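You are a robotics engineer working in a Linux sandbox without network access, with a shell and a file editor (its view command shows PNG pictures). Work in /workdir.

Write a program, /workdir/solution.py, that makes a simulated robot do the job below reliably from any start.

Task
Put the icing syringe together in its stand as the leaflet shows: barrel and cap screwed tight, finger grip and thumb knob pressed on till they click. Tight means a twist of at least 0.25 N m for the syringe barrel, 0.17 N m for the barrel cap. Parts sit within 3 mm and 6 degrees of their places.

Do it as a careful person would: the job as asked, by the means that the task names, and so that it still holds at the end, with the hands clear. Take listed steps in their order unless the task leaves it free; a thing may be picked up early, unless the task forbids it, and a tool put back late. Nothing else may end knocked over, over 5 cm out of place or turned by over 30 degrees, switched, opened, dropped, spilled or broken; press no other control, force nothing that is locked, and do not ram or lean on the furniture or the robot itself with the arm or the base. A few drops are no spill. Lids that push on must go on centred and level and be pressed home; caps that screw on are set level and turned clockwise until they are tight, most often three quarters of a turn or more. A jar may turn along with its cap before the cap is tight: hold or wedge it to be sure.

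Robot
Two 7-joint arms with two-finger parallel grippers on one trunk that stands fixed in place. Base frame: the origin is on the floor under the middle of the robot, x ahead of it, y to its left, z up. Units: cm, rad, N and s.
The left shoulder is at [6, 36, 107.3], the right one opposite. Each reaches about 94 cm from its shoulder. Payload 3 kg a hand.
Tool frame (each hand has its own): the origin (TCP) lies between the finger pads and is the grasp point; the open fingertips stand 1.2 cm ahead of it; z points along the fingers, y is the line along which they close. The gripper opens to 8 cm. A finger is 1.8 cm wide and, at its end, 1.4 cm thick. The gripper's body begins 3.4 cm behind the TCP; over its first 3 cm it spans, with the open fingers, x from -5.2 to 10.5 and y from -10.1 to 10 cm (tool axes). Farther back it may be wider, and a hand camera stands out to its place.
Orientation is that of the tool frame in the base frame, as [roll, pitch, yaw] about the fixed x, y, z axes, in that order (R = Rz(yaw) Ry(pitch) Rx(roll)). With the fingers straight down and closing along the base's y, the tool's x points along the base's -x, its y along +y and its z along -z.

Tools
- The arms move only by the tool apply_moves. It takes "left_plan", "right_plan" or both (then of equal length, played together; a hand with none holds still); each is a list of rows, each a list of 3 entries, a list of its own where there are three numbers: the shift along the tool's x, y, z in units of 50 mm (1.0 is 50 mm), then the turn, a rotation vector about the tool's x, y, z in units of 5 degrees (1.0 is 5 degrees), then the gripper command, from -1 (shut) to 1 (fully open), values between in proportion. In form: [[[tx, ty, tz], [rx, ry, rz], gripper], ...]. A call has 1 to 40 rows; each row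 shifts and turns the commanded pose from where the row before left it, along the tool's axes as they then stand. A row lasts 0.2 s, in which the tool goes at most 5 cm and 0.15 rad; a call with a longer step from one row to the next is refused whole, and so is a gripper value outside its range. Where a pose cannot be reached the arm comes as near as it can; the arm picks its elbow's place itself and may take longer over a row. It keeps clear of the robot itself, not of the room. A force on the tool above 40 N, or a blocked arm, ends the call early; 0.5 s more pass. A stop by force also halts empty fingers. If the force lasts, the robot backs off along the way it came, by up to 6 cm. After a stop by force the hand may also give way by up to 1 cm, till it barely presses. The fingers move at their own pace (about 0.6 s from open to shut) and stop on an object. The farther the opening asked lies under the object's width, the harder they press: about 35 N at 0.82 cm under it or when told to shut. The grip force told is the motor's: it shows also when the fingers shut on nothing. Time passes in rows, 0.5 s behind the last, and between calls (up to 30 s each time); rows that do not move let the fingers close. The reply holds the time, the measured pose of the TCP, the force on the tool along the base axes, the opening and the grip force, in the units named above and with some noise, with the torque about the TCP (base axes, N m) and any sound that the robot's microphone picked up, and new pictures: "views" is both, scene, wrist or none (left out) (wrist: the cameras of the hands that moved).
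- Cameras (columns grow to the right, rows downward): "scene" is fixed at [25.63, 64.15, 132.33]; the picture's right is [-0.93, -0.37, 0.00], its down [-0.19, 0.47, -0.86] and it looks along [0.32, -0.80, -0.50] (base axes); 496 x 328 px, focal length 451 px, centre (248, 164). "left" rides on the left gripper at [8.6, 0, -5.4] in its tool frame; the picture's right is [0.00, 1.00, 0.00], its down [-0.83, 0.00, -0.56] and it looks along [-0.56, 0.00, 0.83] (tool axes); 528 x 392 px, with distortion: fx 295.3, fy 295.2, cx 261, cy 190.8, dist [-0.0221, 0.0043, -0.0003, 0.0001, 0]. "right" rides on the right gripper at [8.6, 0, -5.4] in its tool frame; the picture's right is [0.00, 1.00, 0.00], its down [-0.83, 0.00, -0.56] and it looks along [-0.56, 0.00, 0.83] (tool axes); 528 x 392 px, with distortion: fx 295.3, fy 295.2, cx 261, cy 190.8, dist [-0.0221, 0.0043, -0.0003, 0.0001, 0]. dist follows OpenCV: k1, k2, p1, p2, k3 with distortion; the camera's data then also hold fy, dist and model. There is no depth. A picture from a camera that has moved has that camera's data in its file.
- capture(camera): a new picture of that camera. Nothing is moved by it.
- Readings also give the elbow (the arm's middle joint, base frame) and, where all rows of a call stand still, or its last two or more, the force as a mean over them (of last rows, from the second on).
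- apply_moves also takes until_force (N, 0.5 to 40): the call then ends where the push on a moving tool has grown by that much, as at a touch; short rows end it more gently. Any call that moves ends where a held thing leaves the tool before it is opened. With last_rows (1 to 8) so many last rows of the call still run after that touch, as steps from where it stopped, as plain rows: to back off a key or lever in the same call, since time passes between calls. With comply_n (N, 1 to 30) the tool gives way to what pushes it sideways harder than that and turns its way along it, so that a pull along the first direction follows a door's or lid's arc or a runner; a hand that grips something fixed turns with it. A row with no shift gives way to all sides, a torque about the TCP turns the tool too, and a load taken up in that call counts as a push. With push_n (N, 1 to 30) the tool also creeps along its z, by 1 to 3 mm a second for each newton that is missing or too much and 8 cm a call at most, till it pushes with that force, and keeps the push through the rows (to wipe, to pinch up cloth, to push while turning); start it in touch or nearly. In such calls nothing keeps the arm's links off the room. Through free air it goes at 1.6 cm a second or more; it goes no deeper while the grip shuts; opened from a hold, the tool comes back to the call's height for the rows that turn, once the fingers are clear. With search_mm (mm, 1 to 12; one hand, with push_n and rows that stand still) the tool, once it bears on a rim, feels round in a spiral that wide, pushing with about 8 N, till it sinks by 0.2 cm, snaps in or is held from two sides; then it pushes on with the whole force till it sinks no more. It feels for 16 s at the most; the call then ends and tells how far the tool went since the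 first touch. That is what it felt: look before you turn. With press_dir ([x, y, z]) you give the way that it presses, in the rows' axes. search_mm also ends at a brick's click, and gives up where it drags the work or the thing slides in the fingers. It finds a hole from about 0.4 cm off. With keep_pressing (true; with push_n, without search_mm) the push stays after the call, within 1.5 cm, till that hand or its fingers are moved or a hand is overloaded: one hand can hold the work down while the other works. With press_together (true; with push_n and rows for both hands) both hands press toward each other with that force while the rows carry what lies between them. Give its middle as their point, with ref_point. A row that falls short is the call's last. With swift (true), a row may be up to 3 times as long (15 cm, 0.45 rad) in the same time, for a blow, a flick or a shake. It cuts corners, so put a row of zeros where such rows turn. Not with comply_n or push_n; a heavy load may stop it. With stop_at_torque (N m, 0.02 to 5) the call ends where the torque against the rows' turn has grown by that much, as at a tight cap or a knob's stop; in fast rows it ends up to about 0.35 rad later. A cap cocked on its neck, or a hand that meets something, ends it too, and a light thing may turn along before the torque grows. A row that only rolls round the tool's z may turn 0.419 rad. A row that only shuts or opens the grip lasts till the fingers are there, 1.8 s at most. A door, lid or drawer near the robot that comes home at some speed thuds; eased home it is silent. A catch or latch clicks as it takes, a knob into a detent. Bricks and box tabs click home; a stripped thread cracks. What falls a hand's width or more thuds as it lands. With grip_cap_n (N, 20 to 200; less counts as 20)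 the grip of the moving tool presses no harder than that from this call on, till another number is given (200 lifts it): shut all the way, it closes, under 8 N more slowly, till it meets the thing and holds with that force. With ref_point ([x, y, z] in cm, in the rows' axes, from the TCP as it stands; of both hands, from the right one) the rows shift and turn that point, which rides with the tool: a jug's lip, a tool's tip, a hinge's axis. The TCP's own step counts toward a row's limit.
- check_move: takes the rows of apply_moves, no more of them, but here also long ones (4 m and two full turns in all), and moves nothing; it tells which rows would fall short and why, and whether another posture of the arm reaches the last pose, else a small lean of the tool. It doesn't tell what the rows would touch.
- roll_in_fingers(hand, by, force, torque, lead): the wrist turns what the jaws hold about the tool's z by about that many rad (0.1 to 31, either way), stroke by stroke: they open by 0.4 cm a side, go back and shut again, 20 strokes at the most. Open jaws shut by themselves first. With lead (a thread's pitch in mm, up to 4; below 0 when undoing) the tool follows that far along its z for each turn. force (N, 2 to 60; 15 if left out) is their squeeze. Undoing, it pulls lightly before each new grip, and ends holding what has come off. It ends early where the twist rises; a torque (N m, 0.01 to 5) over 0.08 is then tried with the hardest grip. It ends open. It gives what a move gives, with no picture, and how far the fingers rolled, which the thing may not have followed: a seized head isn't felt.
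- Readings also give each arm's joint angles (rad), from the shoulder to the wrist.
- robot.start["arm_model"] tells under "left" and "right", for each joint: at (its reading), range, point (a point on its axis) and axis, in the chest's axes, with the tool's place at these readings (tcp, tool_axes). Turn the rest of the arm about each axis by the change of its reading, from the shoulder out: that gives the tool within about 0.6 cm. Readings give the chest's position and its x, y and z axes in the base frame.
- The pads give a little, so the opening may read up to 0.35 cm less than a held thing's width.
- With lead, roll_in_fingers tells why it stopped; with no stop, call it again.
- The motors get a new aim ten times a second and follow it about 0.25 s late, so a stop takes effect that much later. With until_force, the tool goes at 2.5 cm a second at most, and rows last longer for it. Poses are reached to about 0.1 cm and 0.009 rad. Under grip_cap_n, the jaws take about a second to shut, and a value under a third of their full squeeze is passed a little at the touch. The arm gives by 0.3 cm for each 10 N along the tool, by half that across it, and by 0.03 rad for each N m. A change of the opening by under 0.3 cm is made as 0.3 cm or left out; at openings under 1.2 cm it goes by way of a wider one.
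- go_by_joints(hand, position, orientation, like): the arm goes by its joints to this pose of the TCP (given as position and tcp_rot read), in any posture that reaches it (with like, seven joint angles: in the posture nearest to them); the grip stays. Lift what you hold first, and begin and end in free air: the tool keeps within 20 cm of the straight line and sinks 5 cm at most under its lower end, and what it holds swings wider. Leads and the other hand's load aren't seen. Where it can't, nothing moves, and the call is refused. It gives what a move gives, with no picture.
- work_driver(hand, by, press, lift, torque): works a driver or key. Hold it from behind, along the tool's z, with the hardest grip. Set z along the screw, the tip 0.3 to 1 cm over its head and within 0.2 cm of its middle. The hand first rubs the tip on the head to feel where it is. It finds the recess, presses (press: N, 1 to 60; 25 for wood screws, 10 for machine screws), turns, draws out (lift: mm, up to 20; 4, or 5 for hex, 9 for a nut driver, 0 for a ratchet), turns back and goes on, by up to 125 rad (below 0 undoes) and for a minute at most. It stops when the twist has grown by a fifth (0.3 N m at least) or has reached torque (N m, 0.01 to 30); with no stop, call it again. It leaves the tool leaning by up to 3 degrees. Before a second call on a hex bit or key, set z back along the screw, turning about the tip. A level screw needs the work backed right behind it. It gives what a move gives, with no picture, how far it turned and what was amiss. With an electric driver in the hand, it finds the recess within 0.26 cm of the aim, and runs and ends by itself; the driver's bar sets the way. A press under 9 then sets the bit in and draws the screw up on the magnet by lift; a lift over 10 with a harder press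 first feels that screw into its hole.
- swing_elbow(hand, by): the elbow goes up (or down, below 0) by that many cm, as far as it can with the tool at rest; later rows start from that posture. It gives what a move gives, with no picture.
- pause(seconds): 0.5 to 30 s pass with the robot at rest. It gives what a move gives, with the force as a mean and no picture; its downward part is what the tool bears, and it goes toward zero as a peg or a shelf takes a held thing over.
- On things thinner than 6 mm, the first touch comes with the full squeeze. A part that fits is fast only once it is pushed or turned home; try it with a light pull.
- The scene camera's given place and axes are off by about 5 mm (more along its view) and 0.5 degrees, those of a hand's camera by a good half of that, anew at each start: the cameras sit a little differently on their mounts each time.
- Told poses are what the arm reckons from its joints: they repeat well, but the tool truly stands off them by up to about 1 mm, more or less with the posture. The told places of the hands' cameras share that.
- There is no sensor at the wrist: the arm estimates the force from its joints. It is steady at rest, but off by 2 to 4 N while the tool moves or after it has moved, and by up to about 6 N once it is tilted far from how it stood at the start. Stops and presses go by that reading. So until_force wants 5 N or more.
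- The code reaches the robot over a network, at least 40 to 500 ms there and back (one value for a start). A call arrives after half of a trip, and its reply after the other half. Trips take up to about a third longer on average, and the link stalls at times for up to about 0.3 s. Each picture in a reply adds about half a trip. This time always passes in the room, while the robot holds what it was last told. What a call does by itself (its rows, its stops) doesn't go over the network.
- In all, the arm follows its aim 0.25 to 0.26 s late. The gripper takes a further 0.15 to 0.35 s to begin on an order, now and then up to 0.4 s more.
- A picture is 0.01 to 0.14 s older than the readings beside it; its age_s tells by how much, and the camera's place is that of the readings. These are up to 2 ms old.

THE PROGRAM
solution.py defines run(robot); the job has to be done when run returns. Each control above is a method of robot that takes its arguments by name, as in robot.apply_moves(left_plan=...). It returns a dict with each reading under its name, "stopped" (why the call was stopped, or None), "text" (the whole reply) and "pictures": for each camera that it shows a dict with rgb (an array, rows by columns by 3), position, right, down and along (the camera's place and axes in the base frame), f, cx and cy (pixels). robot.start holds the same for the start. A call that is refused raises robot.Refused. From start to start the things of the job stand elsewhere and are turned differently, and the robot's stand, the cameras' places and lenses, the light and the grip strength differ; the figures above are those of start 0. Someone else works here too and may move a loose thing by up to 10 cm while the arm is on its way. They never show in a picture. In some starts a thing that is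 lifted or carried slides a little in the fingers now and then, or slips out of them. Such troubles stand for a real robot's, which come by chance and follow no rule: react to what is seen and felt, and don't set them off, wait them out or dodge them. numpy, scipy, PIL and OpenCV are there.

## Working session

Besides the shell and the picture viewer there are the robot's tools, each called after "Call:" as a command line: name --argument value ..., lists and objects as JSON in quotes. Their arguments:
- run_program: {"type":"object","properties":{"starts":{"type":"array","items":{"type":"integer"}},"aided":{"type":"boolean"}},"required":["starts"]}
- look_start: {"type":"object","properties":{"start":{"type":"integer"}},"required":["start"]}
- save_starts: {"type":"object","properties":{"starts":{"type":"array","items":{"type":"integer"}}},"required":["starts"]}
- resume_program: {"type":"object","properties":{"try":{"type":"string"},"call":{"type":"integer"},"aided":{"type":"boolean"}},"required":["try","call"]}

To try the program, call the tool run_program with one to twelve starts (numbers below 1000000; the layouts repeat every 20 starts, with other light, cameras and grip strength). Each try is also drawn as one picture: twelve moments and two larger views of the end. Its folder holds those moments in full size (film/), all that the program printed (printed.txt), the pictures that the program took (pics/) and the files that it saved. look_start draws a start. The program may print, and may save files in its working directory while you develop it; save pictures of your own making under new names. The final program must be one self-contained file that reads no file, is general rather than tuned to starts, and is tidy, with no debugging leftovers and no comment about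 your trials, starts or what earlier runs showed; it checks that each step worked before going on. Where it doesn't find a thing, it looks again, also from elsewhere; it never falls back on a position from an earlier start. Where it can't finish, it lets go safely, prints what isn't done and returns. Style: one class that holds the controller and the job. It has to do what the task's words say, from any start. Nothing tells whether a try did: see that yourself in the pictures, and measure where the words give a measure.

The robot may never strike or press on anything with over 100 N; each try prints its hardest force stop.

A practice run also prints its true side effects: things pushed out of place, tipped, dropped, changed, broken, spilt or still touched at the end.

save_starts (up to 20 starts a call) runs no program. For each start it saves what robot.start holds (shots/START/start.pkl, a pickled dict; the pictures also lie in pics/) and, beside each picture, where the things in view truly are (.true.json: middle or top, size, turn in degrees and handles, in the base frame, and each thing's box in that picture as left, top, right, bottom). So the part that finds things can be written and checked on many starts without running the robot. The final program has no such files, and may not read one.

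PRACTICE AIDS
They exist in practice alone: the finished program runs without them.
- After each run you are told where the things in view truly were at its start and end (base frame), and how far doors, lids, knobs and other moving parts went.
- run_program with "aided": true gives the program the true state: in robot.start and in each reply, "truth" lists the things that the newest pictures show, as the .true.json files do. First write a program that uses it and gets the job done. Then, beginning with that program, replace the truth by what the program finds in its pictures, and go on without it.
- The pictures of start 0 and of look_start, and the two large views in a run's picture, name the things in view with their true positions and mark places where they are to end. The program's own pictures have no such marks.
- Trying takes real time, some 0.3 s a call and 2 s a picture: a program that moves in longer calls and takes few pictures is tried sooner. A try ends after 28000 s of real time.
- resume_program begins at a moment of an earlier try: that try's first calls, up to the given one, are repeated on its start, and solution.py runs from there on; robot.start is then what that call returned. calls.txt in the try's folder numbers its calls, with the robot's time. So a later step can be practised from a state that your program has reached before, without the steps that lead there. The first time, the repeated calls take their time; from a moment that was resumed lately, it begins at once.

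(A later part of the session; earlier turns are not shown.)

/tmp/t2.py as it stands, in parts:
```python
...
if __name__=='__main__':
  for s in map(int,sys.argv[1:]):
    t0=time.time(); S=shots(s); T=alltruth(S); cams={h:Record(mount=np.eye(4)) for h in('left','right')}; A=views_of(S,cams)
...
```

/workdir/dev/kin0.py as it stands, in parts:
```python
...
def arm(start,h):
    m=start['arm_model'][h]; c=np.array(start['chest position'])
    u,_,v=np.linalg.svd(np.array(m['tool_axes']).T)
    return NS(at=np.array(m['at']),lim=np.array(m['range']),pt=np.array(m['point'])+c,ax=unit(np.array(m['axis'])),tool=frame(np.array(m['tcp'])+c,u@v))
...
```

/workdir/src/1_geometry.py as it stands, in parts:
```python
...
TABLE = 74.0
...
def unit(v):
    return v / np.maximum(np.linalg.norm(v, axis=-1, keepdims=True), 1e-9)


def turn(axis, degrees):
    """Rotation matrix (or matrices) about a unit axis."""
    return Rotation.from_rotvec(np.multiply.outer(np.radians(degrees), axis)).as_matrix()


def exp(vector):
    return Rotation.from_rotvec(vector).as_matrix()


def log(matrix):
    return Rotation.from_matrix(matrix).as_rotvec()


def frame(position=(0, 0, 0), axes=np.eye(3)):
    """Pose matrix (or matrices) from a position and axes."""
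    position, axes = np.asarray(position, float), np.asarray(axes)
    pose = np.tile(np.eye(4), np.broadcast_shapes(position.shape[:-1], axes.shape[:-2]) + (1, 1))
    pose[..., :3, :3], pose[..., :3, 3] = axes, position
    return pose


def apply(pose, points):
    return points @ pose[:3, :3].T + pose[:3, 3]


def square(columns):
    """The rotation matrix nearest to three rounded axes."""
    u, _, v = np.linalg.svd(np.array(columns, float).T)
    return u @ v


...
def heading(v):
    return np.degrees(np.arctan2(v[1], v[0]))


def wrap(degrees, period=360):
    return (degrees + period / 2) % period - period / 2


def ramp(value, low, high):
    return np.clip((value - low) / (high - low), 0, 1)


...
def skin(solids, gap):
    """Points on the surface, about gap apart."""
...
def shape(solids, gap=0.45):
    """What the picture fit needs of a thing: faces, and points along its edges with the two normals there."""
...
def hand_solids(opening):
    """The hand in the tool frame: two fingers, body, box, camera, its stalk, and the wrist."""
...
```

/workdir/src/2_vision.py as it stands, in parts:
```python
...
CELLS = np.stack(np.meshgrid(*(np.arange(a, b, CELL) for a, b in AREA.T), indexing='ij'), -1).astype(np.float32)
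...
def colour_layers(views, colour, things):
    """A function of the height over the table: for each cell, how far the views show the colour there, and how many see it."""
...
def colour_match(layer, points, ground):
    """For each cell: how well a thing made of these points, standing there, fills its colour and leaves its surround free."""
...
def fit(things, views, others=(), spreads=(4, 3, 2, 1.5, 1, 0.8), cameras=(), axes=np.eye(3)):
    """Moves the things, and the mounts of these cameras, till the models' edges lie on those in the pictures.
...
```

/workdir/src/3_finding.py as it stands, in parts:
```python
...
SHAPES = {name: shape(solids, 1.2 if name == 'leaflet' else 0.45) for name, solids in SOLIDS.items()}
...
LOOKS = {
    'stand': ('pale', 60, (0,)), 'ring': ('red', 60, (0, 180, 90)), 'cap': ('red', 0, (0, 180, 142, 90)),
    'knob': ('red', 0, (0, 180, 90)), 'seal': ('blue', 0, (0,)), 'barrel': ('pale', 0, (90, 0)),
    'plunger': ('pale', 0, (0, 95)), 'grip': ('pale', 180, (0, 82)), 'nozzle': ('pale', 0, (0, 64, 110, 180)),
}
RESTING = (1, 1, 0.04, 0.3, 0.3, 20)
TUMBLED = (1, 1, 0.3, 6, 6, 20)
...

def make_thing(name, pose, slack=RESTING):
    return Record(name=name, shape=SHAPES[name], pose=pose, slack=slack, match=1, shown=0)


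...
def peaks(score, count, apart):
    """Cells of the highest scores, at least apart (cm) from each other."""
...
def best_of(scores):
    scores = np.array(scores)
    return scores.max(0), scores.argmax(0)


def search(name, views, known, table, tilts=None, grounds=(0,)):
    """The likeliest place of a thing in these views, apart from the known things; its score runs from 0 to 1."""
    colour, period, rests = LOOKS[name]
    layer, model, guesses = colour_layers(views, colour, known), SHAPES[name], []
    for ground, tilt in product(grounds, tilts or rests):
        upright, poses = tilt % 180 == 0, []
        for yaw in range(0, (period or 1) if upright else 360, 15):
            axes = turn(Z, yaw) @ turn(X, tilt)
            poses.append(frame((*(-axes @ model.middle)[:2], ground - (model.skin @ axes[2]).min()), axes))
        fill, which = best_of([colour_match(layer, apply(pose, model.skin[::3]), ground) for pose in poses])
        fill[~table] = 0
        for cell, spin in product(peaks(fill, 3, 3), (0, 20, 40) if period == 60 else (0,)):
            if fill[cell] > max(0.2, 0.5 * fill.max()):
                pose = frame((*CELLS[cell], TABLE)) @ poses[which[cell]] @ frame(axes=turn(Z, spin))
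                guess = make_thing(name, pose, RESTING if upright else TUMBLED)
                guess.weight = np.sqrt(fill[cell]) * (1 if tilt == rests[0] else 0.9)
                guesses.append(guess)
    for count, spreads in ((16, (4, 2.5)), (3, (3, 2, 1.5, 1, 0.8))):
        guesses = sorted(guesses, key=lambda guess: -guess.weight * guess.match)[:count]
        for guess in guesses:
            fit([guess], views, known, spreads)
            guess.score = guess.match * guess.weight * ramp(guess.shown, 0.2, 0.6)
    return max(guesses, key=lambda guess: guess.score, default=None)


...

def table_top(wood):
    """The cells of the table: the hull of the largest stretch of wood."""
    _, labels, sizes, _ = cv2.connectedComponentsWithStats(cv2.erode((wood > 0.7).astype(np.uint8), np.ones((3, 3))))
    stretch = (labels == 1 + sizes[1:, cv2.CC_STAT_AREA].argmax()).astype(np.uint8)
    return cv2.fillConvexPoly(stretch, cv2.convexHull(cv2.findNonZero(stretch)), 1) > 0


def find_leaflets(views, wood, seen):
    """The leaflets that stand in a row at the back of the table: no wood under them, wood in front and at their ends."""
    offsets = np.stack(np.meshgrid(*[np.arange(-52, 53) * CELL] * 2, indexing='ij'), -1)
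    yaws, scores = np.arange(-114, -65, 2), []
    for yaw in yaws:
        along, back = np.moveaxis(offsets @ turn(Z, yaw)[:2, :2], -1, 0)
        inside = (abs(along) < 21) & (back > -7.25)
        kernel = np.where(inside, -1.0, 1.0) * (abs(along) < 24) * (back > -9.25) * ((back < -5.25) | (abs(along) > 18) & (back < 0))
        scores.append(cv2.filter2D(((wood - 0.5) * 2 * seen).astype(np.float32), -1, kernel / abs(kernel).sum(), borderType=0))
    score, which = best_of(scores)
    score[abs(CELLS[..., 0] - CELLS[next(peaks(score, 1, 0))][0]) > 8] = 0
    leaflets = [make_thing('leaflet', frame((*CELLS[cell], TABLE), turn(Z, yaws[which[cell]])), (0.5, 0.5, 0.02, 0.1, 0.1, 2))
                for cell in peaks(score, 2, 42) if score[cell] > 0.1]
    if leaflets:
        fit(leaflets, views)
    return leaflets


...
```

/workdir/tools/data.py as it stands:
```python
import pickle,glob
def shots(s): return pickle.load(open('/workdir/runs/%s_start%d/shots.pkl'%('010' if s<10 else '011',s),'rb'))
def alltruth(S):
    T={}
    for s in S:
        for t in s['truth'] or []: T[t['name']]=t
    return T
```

```bash
cd /workdir && python - <<'E'
s=open('src/3_finding.py').read()
a=s.index('def search('); b=s.index('def table_top')
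s=s[:a]+'''def search(name, views, known, table, tilts=None, grounds=(0,), model=None):
    """The likeliest place of a thing in these views, apart from the known things; its score runs from 0 to 1."""
    colour, period, rests = LOOKS[name]
    layer, model, guesses = colour_layers(views, colour, known), model or SHAPES[name], []
    for ground, tilt in product(grounds, tilts or rests):
        upright = tilt % 180 == 0
        for yaws in [range(0, period or 1, 15)] if upright else np.arange(0, 360, 15).reshape(4, -1):
            poses = []
            for yaw in yaws:
                axes = turn(Z, yaw) @ turn(X, tilt)
                poses.append(frame((*(-axes @ model.middle)[:2], ground - (model.skin @ axes[2]).min()), axes))
            fill, which = best_of([colour_match(layer, apply(pose, model.skin[::3]), ground) for pose in poses])
            fill[~table] = 0
            for cell, spin in product(peaks(fill, 3 if upright else 2, 3), (0, 20, 40) if period == 60 and upright else (0,)):
                if fill[cell] > max(0.2, 0.5 * fill.max()):
                    pose = frame((*CELLS[cell], TABLE)) @ poses[which[cell]] @ frame(axes=turn(Z, spin))
                    guess = make_thing(name, pose, RESTING if upright else TUMBLED, model)
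                    guess.weight = np.sqrt(fill[cell]) * (1 if tilt == rests[0] else 0.9)
                    guesses.append(guess)
    for count, spreads in ((16, (4, 2.5)), (4, (3, 2, 1.5, 1, 0.8))):
        guesses = sorted(guesses, key=lambda guess: -guess.weight * guess.match)[:count]
        for guess in guesses:
            fit([guess], views, known, spreads)
            guess.score = guess.match * guess.weight * ramp(guess.shown, 0.2, 0.6)
    return max(guesses, key=lambda guess: guess.score, default=None)


def wood_cells(views, height=0):
    """For each cell: whether one of the views shows bare wood through it at this height, and whether any shows it at all."""
    layers = [colour_layers([view], 'wood', ())(height) for view in views]
    return np.max([share for share, _ in layers], 0), np.max([count for _, count in layers], 0) > 0.9


'''+s[b:]
s=s.replace('''def make_thing(name, pose, slack=RESTING):
    return Record(name=name, shape=SHAPES[name],''','''def make_thing(name, pose, slack=RESTING, model=None):
    return Record(name=name, shape=model or SHAPES[name],''')
s=s.replace("RESTING = (1, 1, 0.04, 0.3, 0.3, 20)","RESTING = (1, 1, 0.05, 0.05, 0.05, 20)")
a=s.index("        inside = (abs(along)"); b=s.index("    score, which = best_of(scores)\n    score[abs")
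s=s[:a]+'''        inside = ((abs(along) < 20.8) & (back > -7) & (back < 5)).astype(np.float32)
        border = (abs(along) < 24) & (back > -9.25) & ((back < -5.25) | (abs(along) > 18) & (back < 0))
        scores.append(cv2.filter2D(((2 * wood - 1) * seen).astype(np.float32), -1, border * (1 - 2 * inside), borderType=0) / border.sum()
                      - cv2.filter2D(wood, -1, inside, borderType=0) / border.sum())
'''+s[b:]
open('src/3_finding.py','w').write(s)
E
sed -i 's/for s in map(int,sys.argv\[1:\]):/for s in map(int,sys.argv[1:]):/' /tmp/t2.py; export OMP_NUM_THREADS=1; python /tmp/t2.py 2 0 11 & python /tmp/t2.py 14 17 7; wait
cat > src/4_arm.py <<'E'


# ---------------------------------------------------------------- room for the arm

SIDE = {'left': 1, 'right': -1}
DOWN = np.diag([-1.0, 1, -1])
MAP_CORNER, MAP_CELL, MAP_SIZE = np.array([15.0, -70.0]), 0.25, (360, 640)
MARGINS = (0.3, 0.7, 1.3, 2.2)


def make_arm(start, hand):
    model, chest = start['arm_model'][hand], np.array(start['chest position'])
    return Record(side=SIDE[hand], zero=np.array(model['at']), limits=np.array(model['range']),
                  points=np.array(model['point']) + chest, axes=unit(np.array(model['axis'])),
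                  tool=frame(np.array(model['tcp']) + chest, square(model['tool_axes'])))


def forward(arm, joints):
    """For rows of joint angles: the tool's poses, and the joints' points and axes."""
    pose, points, axes = frame(np.zeros((len(joints), 3))), [], []
    for point, axis, change in zip(arm.points, arm.axes, (joints - arm.zero).T):
        points.append(pose[:, :3, :3] @ point + pose[:, :3, 3])
        axes.append(pose[:, :3, :3] @ axis)
        spin = exp(change[:, None] * axis)
        pose = pose @ frame(point - spin @ point, spin)
    return pose @ arm.tool, np.stack(points, 1), np.stack(axes, 1)


def follow(arm, joints, goals, rounds):
    """Damped least-squares steps toward the goal poses: the joint angles, what is still missing, and the joints' points."""
    for round_ in range(rounds + 1):
        tool, points, axes = forward(arm, joints)
        error = np.c_[(goals - tool)[:, :3, 3] / 30, log(goals[:, :3, :3] @ tool[:, :3, :3].swapaxes(1, 2))]
        if round_ == rounds:
            return joints, np.linalg.norm(error, axis=1), points
        slope = np.concatenate([np.cross(axes, tool[:, None, :3, 3] - points) / 30, axes], 2)
        step = (slope @ np.linalg.solve(slope.swapaxes(1, 2) @ slope + 0.002 * np.eye(6), error[..., None]))[..., 0]
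        joints = np.clip(joints + step / np.maximum(1, abs(step).max(1, keepdims=True) / 0.4), *arm.limits.T)


def stance(arm, poses):
    """Poses as position, lean from the vertical (two parts of a rotation vector) and yaw within the wrist's range."""
    ahead = poses[..., :3, 2]
    lean = unit(np.cross(-Z, ahead)) * np.arccos(np.clip(-ahead[..., 2:], -1, 1))
    level = exp(-lean) @ poses[..., :3, :3]
    centre = heading((poses[..., :3, 3] - arm.points[0]).T) - 45 * arm.side
    yaw = centre + wrap(heading(-level[..., 0].T) - centre)
    return np.concatenate([poses[..., :3, 3], lean[..., :2], np.radians(yaw)[..., None]], -1)


def pose_of(stances):
    return frame(stances[..., :3], exp(stances[..., [3, 4, 4]] * (1, 1, 0)) @ exp(stances[..., 5:] * Z) @ DOWN)


def pointing_down(position, yaw, tilt=0):
    """Tool pose: at yaw 0 the camera is on the robot's side; a tilt above 0 points the fingers away from it."""
    return frame(position, turn(Z, yaw) @ turn(Y, -np.asarray(tilt, float)) @ DOWN)


def raised(poses, by):
    return frame((0, 0, by)) @ poses


def spun(poses, point, degrees):
    """Poses turned about the vertical through a point."""
    return frame(point, turn(Z, degrees)) @ frame(-np.asarray(point)) @ poses


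def map_cells(points):
    index = ((points[..., :2] - MAP_CORNER) / MAP_CELL + 0.5).astype(np.int32)
    return index[..., 0].clip(0, MAP_SIZE[0] - 1), index[..., 1].clip(0, MAP_SIZE[1] - 1)


def height_map(things, under=None):
    heights = np.full(MAP_SIZE, TABLE, np.float32) if under is None else under.copy()
    for thing in things:
        points = apply(thing.pose, thing.shape.skin)
        np.maximum.at(heights, map_cells(points), points[:, 2])
    return heights


def widened(heights, margin):
    """The map with everything that stands on the table grown by a margin."""
    size = 2 * int(round(margin / MAP_CELL)) + 1
    grown = cv2.dilate(heights, cv2.getStructuringElement(cv2.MORPH_ELLIPSE, (size, size)))
    return np.where(grown > TABLE + 0.05, grown + margin, np.float32(TABLE + 0.05))


def hand_cloud(opening):
    solids = hand_solids(opening)
    return np.concatenate([skin(solids[:2], 0.45), skin(solids[2:6], 0.9), skin(solids[6:], 1.4)]).astype(np.float32)


def clearance(poses, cloud, maps):
    """For each pose, how many of the maps the cloud stays above."""
    count = np.zeros(len(poses), int)
    for first in range(0, len(poses), 100):
        part = poses[first:first + 100].astype(np.float32)
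        points = cloud @ part[:, :3, :3].swapaxes(1, 2) + part[:, None, :3, 3]
        cells = map_cells(points)
        count[first:first + 100] = sum((points[..., 2] > heights[cells]).all(1) for heights in maps)
    return count
E
```

```text
14 13s stan(0.46 0.54) ring(0.51 0.53) cap(0.57 0.68) knob(0.55 0.75) barr(0.53 0.58) [15.94] plun(0.50 0.57) grip(0.66 0.74) nozz(0.48 0.59) seal(0.55 0.78) hold(0.00 0.42) L[0.2 0.3] -0.2 L[0.4 0.1] -0.6  med [-0.01  0.06] sd [0.02 0.02]
2 13s stan(0.33 0.54) ring(0.49 0.61) cap(0.52 0.67) knob(0.53 0.73) barr(0.54 0.59) [14.45] plun(0.53 0.62) grip(0.60 0.67) nozz(0.37 0.49) seal(0.58 0.81) hold(0.00 0.48) L[-0.  -0.3] -0.3 L[0.1 0. ] -0.7  med [-0.09 -0.  ] sd [0.02 0.03]
17 13s stan(0.38 0.58) ring(0.50 0.61) cap(0.51 0.66) knob(0.46 0.76) barr(0.53 0.63) [17.94] plun(0.59 0.67) grip(0.68 0.76) nozz(0.54 0.62) seal(0.58 0.80) hold(0.00 0.51) L[0.1 0.2] 0.0 L[0.3 0.2] -0.3  med [-0.04  0.06] sd [0.01 0.01]
0 13s stan(0.37 0.60) ring(0.33 0.65) cap(0.48 0.66) knob(0.41 0.75) barr(0.69 0.79) [10.18] plun(0.45 0.64)!![ 5.2  0.6 -5.5] 95 grip(0.65 0.75) nozz(0.59 0.66) seal(0.51 0.71) hold(0.00 0.46) L[ 0.2 -0.1] 0.3 L[0.3 0.1] -0.1  med [ 0.03 -0.  ] sd [0.02 0.02]
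11 13s stan(0.58 0.64) ring(0.54 0.66) cap(0.61 0.56) knob(0.54 0.78) barr(0.74 0.86) [11.98] plun(0.67 0.75) grip(0.70 0.80) nozz(0.61 0.71) seal(0.57 0.79) hold(0.00 0.54) L[0.6 0.1] -1.4 L[1.2 0.5] -2.6  med [0.02 0.  ] sd [0.01 0.03]
7 13s stan(0.41 0.66) ring(0.44 0.63) cap(0.57 0.68) knob(0.45 0.70) barr(0.71 0.78) [10.37] plun(0.58 0.67) grip(0.69 0.78) nozz(0.52 0.63) seal(0.63 0.85) hold(0.00 0.57) L[ 0.1 -0. ] 0.3 L[ 0.3 -0.1] -0.5  med [ 0.   -0.04] sd [0.02 0.03]
```

```bash
cd /workdir && for r in 014 015 016; do echo == $r; cut -c1-230 runs/${r}_start32/log.txt | grep -v TRUTH | head -32; tail -4 runs/${r}_start32/calls.txt | cut -c1-300; done
```

```text
== 014
roll t 205.1 [55.6   8.44 90.29] tilt [-0.009 -0.011  0.   ] F [-0.9, -0.5, 0.6] M [-0.22, -0.01, -0.23] op 6.1 0.1  ['fingers rolled: 6.283', 'strokes: 4']
   yaw -149.6
roll t 236.0 [55.55  8.4  90.06] tilt [-0.011 -0.01   0.   ] F [-1.5, 0.6, 0.8] M [-0.1, -0.07, -0.11] op 6.1 0.0  ['fingers rolled: 6.283', 'strokes: 4']
   yaw -149.2
roll t 251.6 [55.45  8.48 90.03] tilt [-0.013 -0.009 -0.   ] F [0.4, 1.5, -0.6] M [-0.3, 0.33, 0.04] op 6.1 0.0 the twist at the wrist rose to the torque asked for ['fingers rolled: 0.733', 'strokes: 2', 'stopped: the twist at the
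   yaw -136.8
roll t 265.6 [55.47  8.48 90.03] tilt [-0.015 -0.011  0.   ] F [0.3, -1.0, 0.8] M [0.0, 0.31, -0.09] op 6.1 0.0 the twist at the wrist rose to the torque asked for ['fingers rolled: 0.14', 'strokes: 2', 'stopped: the twist at the 
   yaw -152.3
roll t 280.1 [55.5   8.41 90.02] tilt [-0.012 -0.007  0.   ] F [0.3, 0.1, 0.5] M [-0.04, 0.38, -0.03] op 6.09 0.1 the twist at the wrist rose to the torque asked for ['fingers rolled: 0.157', 'strokes: 2', 'stopped: the twist at t
   yaw -167.2
time: 280.1
left_position: [35.99, 43.97, 107.99]
left_tcp_rot: [-3.14, 0.0, -3.14]
left_wrist_force: [-1.2, -0.3, 0.4]
left_mean force: [-1.24, -0.29, 0.45]
left_wrist_torque: [0.13, -0.13, 0.05]
left_opening: 4.98
left_gripper_force: 0.0
left_joint angles: [-0.016, -0.801, -0.22, 2.737, -0.166, 1.201, -0.108]
left_elbow: [-11.11, 37.51, 135.12]
right_position: [55.5, 8.41, 90.02]
right_tcp_rot: [-3.128, 0.004, -2.918]
right_wrist_force: [0.3, 0.1, 0.5]
right_mean force: [0.35, 0.1, 0.42]
right_wrist_torque: [-0.04, 0.38, -0.03]
right_opening: 6.09
right_gripper_force: 0.1
right_joint angles: [0.585, 0.555, 0.168, 1.744, -0.136, 0.857, 0.593]
right_elbow: [24.91, -21.8, 129.89]
chest position: [0.0, -0.01, 107.29]
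chest axes: [[1.0, 0.0, 0.0], [0.0, 1.0, 0.0], [0.0, 0.0, 1.0]]
fingers rolled: 0.157
101 265.6 s roll_in_fingers
102 266.2 s capture
103 280.1 s roll_in_fingers
104 280.7 s capture
== 015
back t 242.5 [55.51  8.4  90.05] tilt [-0.001 -0.005 -0.   ] F [0.0, 0.1, -1.2] M [-0.18, 0.05, 0.16] op 6.1 0.1  []
free [-0.28, 0.13, 0.14]
free [-0.25, 0.16, 0.1]
free [-0.03, 0.24, 0.02]
free [-0.16, 0.22, -0.08]
free [-0.09, 0.17, -0.13]
width 0.0 t 250.2 [55.56  8.38 89.99] tilt [-0.003 -0.002  0.   ] F [0.1, 0.2, -0.6] M [-0.1, 0.19, -0.12] op 3.89 38.4  []
push t 252.8 [55.59  8.42 89.98] tilt [-0.005 -0.002  0.   ] F [-1.7, -4.6, 18.7] M [-0.31, 0.55, -0.1] op 3.89 38.2  []
0 -48.0 [55.6, 8.43, 89.98] [-1.8, -5.6, 20.9] [-0.3, 0.49, -0.05] [-61.0, -141.0, -79.0] []
1 -51.0 [55.6, 8.43, 89.98] [-2.9, -5.4, 18.8] [-0.2, 0.3, -0.14] [-64.0, -141.0, -79.0] []
2 -53.9 [55.61, 8.42, 90.01] [-2.5, -6.0, 21.4] [-0.19, 0.4, -0.07] [-67.0, -141.0, -79.0] []
3 -57.0 [55.61, 8.42, 90.01] [-2.7, -4.2, 18.1] [-0.37, 0.33, -0.06] [-70.0, -140.0, -79.0] []
4 -59.9 [55.61, 8.43, 90.01] [-3.0, -5.5, 19.5] [-0.28, 0.37, 0.01] [-73.0, -140.0, -79.0] []
5 -63.1 [55.62, 8.43, 90.0] [-3.2, -5.7, 20.4] [-0.15, 0.47, 0.01] [-77.0, -140.0, -79.0] []
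6 -66.2 [55.62, 8.44, 90.0] [-2.7, -5.3, 19.1] [-0.32, 0.55, 0.02] [-80.0, -140.0, -79.0] []
7 -69.1 [55.64, 8.51, 89.98] [-2.4, -4.9, 19.8] [-0.18, 0.56, 0.02] [-83.0, -140.0, -79.0] []
8 -71.9 [55.65, 8.47, 89.97] [-3.6, -3.3, 18.7] [-0.1, 0.42, 0.06] [-86.0, -140.0, -79.0] []
9 -75.0 [55.65, 8.5, 89.97] [-3.4, -4.2, 20.7] [-0.3, 0.53, 0.06] [-89.0, -140.0, -79.0] []
10 -77.8 [55.65, 8.52, 89.97] [-2.0, -5.2, 19.7] [-0.29, 0.44, 0.09] [-92.0, -140.0, -79.0] []
11 -80.8 [55.63, 8.49, 89.96] [-3.9, -4.2, 22.1] [-0.11, 0.4, 0.24] [-95.0, -141.0, -79.0] []
12 -83.3 [55.62, 8.42, 89.99] [-2.1, -4.1, 21.1] [-0.21, 0.45, 0.27] [-97.0, -141.0, -79.0] []
13 -85.9 [55.63, 8.44, 89.99] [-3.5, -5.8, 20.5] [-0.15, 0.35, 0.56] [-100.0, -142.0, -79.0] []
14 -88.4 [55.62, 8.46, 89.99] [-1.8, -3.0, 17.6] [-0.06, 0.34, 0.84] [-102.0, -142.0, -79.0] []
15 -91.4 [55.6, 8.53, 89.98] [-1.1, -2.5, 20.3] [-0.35, 0.23, 0.86] [-104.0, -143.0, -80.0] []
16 -94.5 [55.59, 8.57, 89.95] [-2.4, -2.4, 18.5] [-0.29, 0.29, 0.92] [-105.0, -143.0, -81.0] []
17 -97.4 [55.61, 8.63, 89.96] [-1.5, -0.3, 20.8] [-0.26, 0.28, 0.78] [-106.0, -143.0, -81.0] []
18 -100.5 [55.63, 8.72, 89.94] [-0.9, 0.5, 20.4] [-0.38, 0.25, 0.79] [-107.0, -143.0, -81.0] []
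19 -103.3 [55.65, 8.74, 89.92] [-0.1, 1.5, 19.2] [-0.23, 0.29, 0.83] [-107.0, -143.0, -81.0] []
20 -106.6 [55.7, 8.77, 89.93] [-0.5, 1.4, 18.8] [-0.17, 0.28, 0.73] [-108.0, -144.0, -81.0] []
21 -109.3 [55.69, 8.72, 89.89] [2.5, 2.9, 20.5] [-0.21, 0.41, 0.82] [-108.0, -144.0, -81.0] []
22 -112.9 [55.75, 8.78, 89.88] [2.7, 3.8, 18.4] [-0.23, 0.25, 0.4] [-108.0, -144.0, -81.0] []
23 -116.0 [55.75, 8.78, 89.83] [2.4, 4.4, 20.0] [-0.29, 0.35, 0.3] [-108.0, -143.0, -81.0] []
176 323.4 s apply_moves
177 323.9 s capture
178 325.3 s apply_moves
179 325.9 s capture
== 016
width 6.5 t 284.6 [55.5   8.42 88.92] tilt [-0.002 -0.004 -0.   ] F [0.5, 1.4, 0.6] M [-0.22, 0.32, -0.04] op 6.48 0.1  []
fine 0 [ 0.07 -0.02 -0.02] [-0.     0.001 -0.006]
width 0.0 t 299.4 [ 56.17 -13.93  85.7 ] tilt [-0.  0. -0.] F [0.9, 0.5, 0.6] M [-0.16, 0.18, 0.01] op 0.97 23.9  []
lifted t 303.7 [ 56.15 -13.94 104.53] tilt [-0.    -0.002  0.   ] F [0.7, 0.4, -0.3] M [-0.21, 0.31, -0.08] op 0.97 24.1  []
fine 1 [-0.02 -0.02 -0.02] [ 0.002 -0.    -0.001]
down t 311.1 [ 55.58   8.45 102.39] tilt [ 0.002 -0.     0.   ] F [0.9, 1.2, 0.8] M [-0.28, 0.15, -0.01] op 0.97 24.6  []
down t 312.3 [ 55.61   8.44 101.99] tilt [ 0.002 -0.     0.   ] F [0.3, 0.5, 2.3] M [-0.27, 0.14, 0.06] op 0.97 24.3  []
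down t 313.9 [ 55.63   8.37 101.03] tilt [ 0.002 -0.002 -0.   ] F [0.7, 1.1, 1.0] M [-0.24, 0.22, -0.08] op 0.97 24.1  []
down t 316.1 [55.6   8.4  98.99] tilt [-0.007  0.007 -0.   ] F [0.7, -0.1, 0.4] M [-0.23, 0.1, -0.12] op 0.97 23.7  []
down t 318.1 [55.56  8.37 96.98] tilt [ 0.004 -0.005 -0.   ] F [-0.2, 0.6, 1.3] M [-0.32, 0.12, -0.07] op 0.97 23.8  []
down t 320.1 [55.61  8.39 94.95] tilt [ 0.004 -0.003 -0.   ] F [-0.3, 0.8, 1.4] M [-0.36, 0.23, -0.18] op 0.97 24.5  []
down t 322.2 [55.64  8.39 94.36] tilt [0.002 0.005 0.   ] F [0.8, -0.2, 0.2] M [-0.21, 0.38, -0.2] op 0.97 24.0 stopped in row 5 (right hand): the force on the tool changed by as much as was asked; the commanded  []
push t 327.1 [55.69  8.44 94.35] tilt [ 0.007  0.    -0.   ] F [-0.4, -1.3, 14.6] M [-0.28, 0.43, -0.18] op 0.97 24.2  []
width 4.0 t 330.0 [55.68  8.44 94.34] tilt [ 0.006  0.    -0.   ] F [1.0, -0.1, -0.7] M [-0.16, 0.42, -0.12] op 3.96 0.0  []
163 330.0 s apply_moves
164 331.4 s apply_moves
165 331.9 s capture
166 332.8 s capture
```

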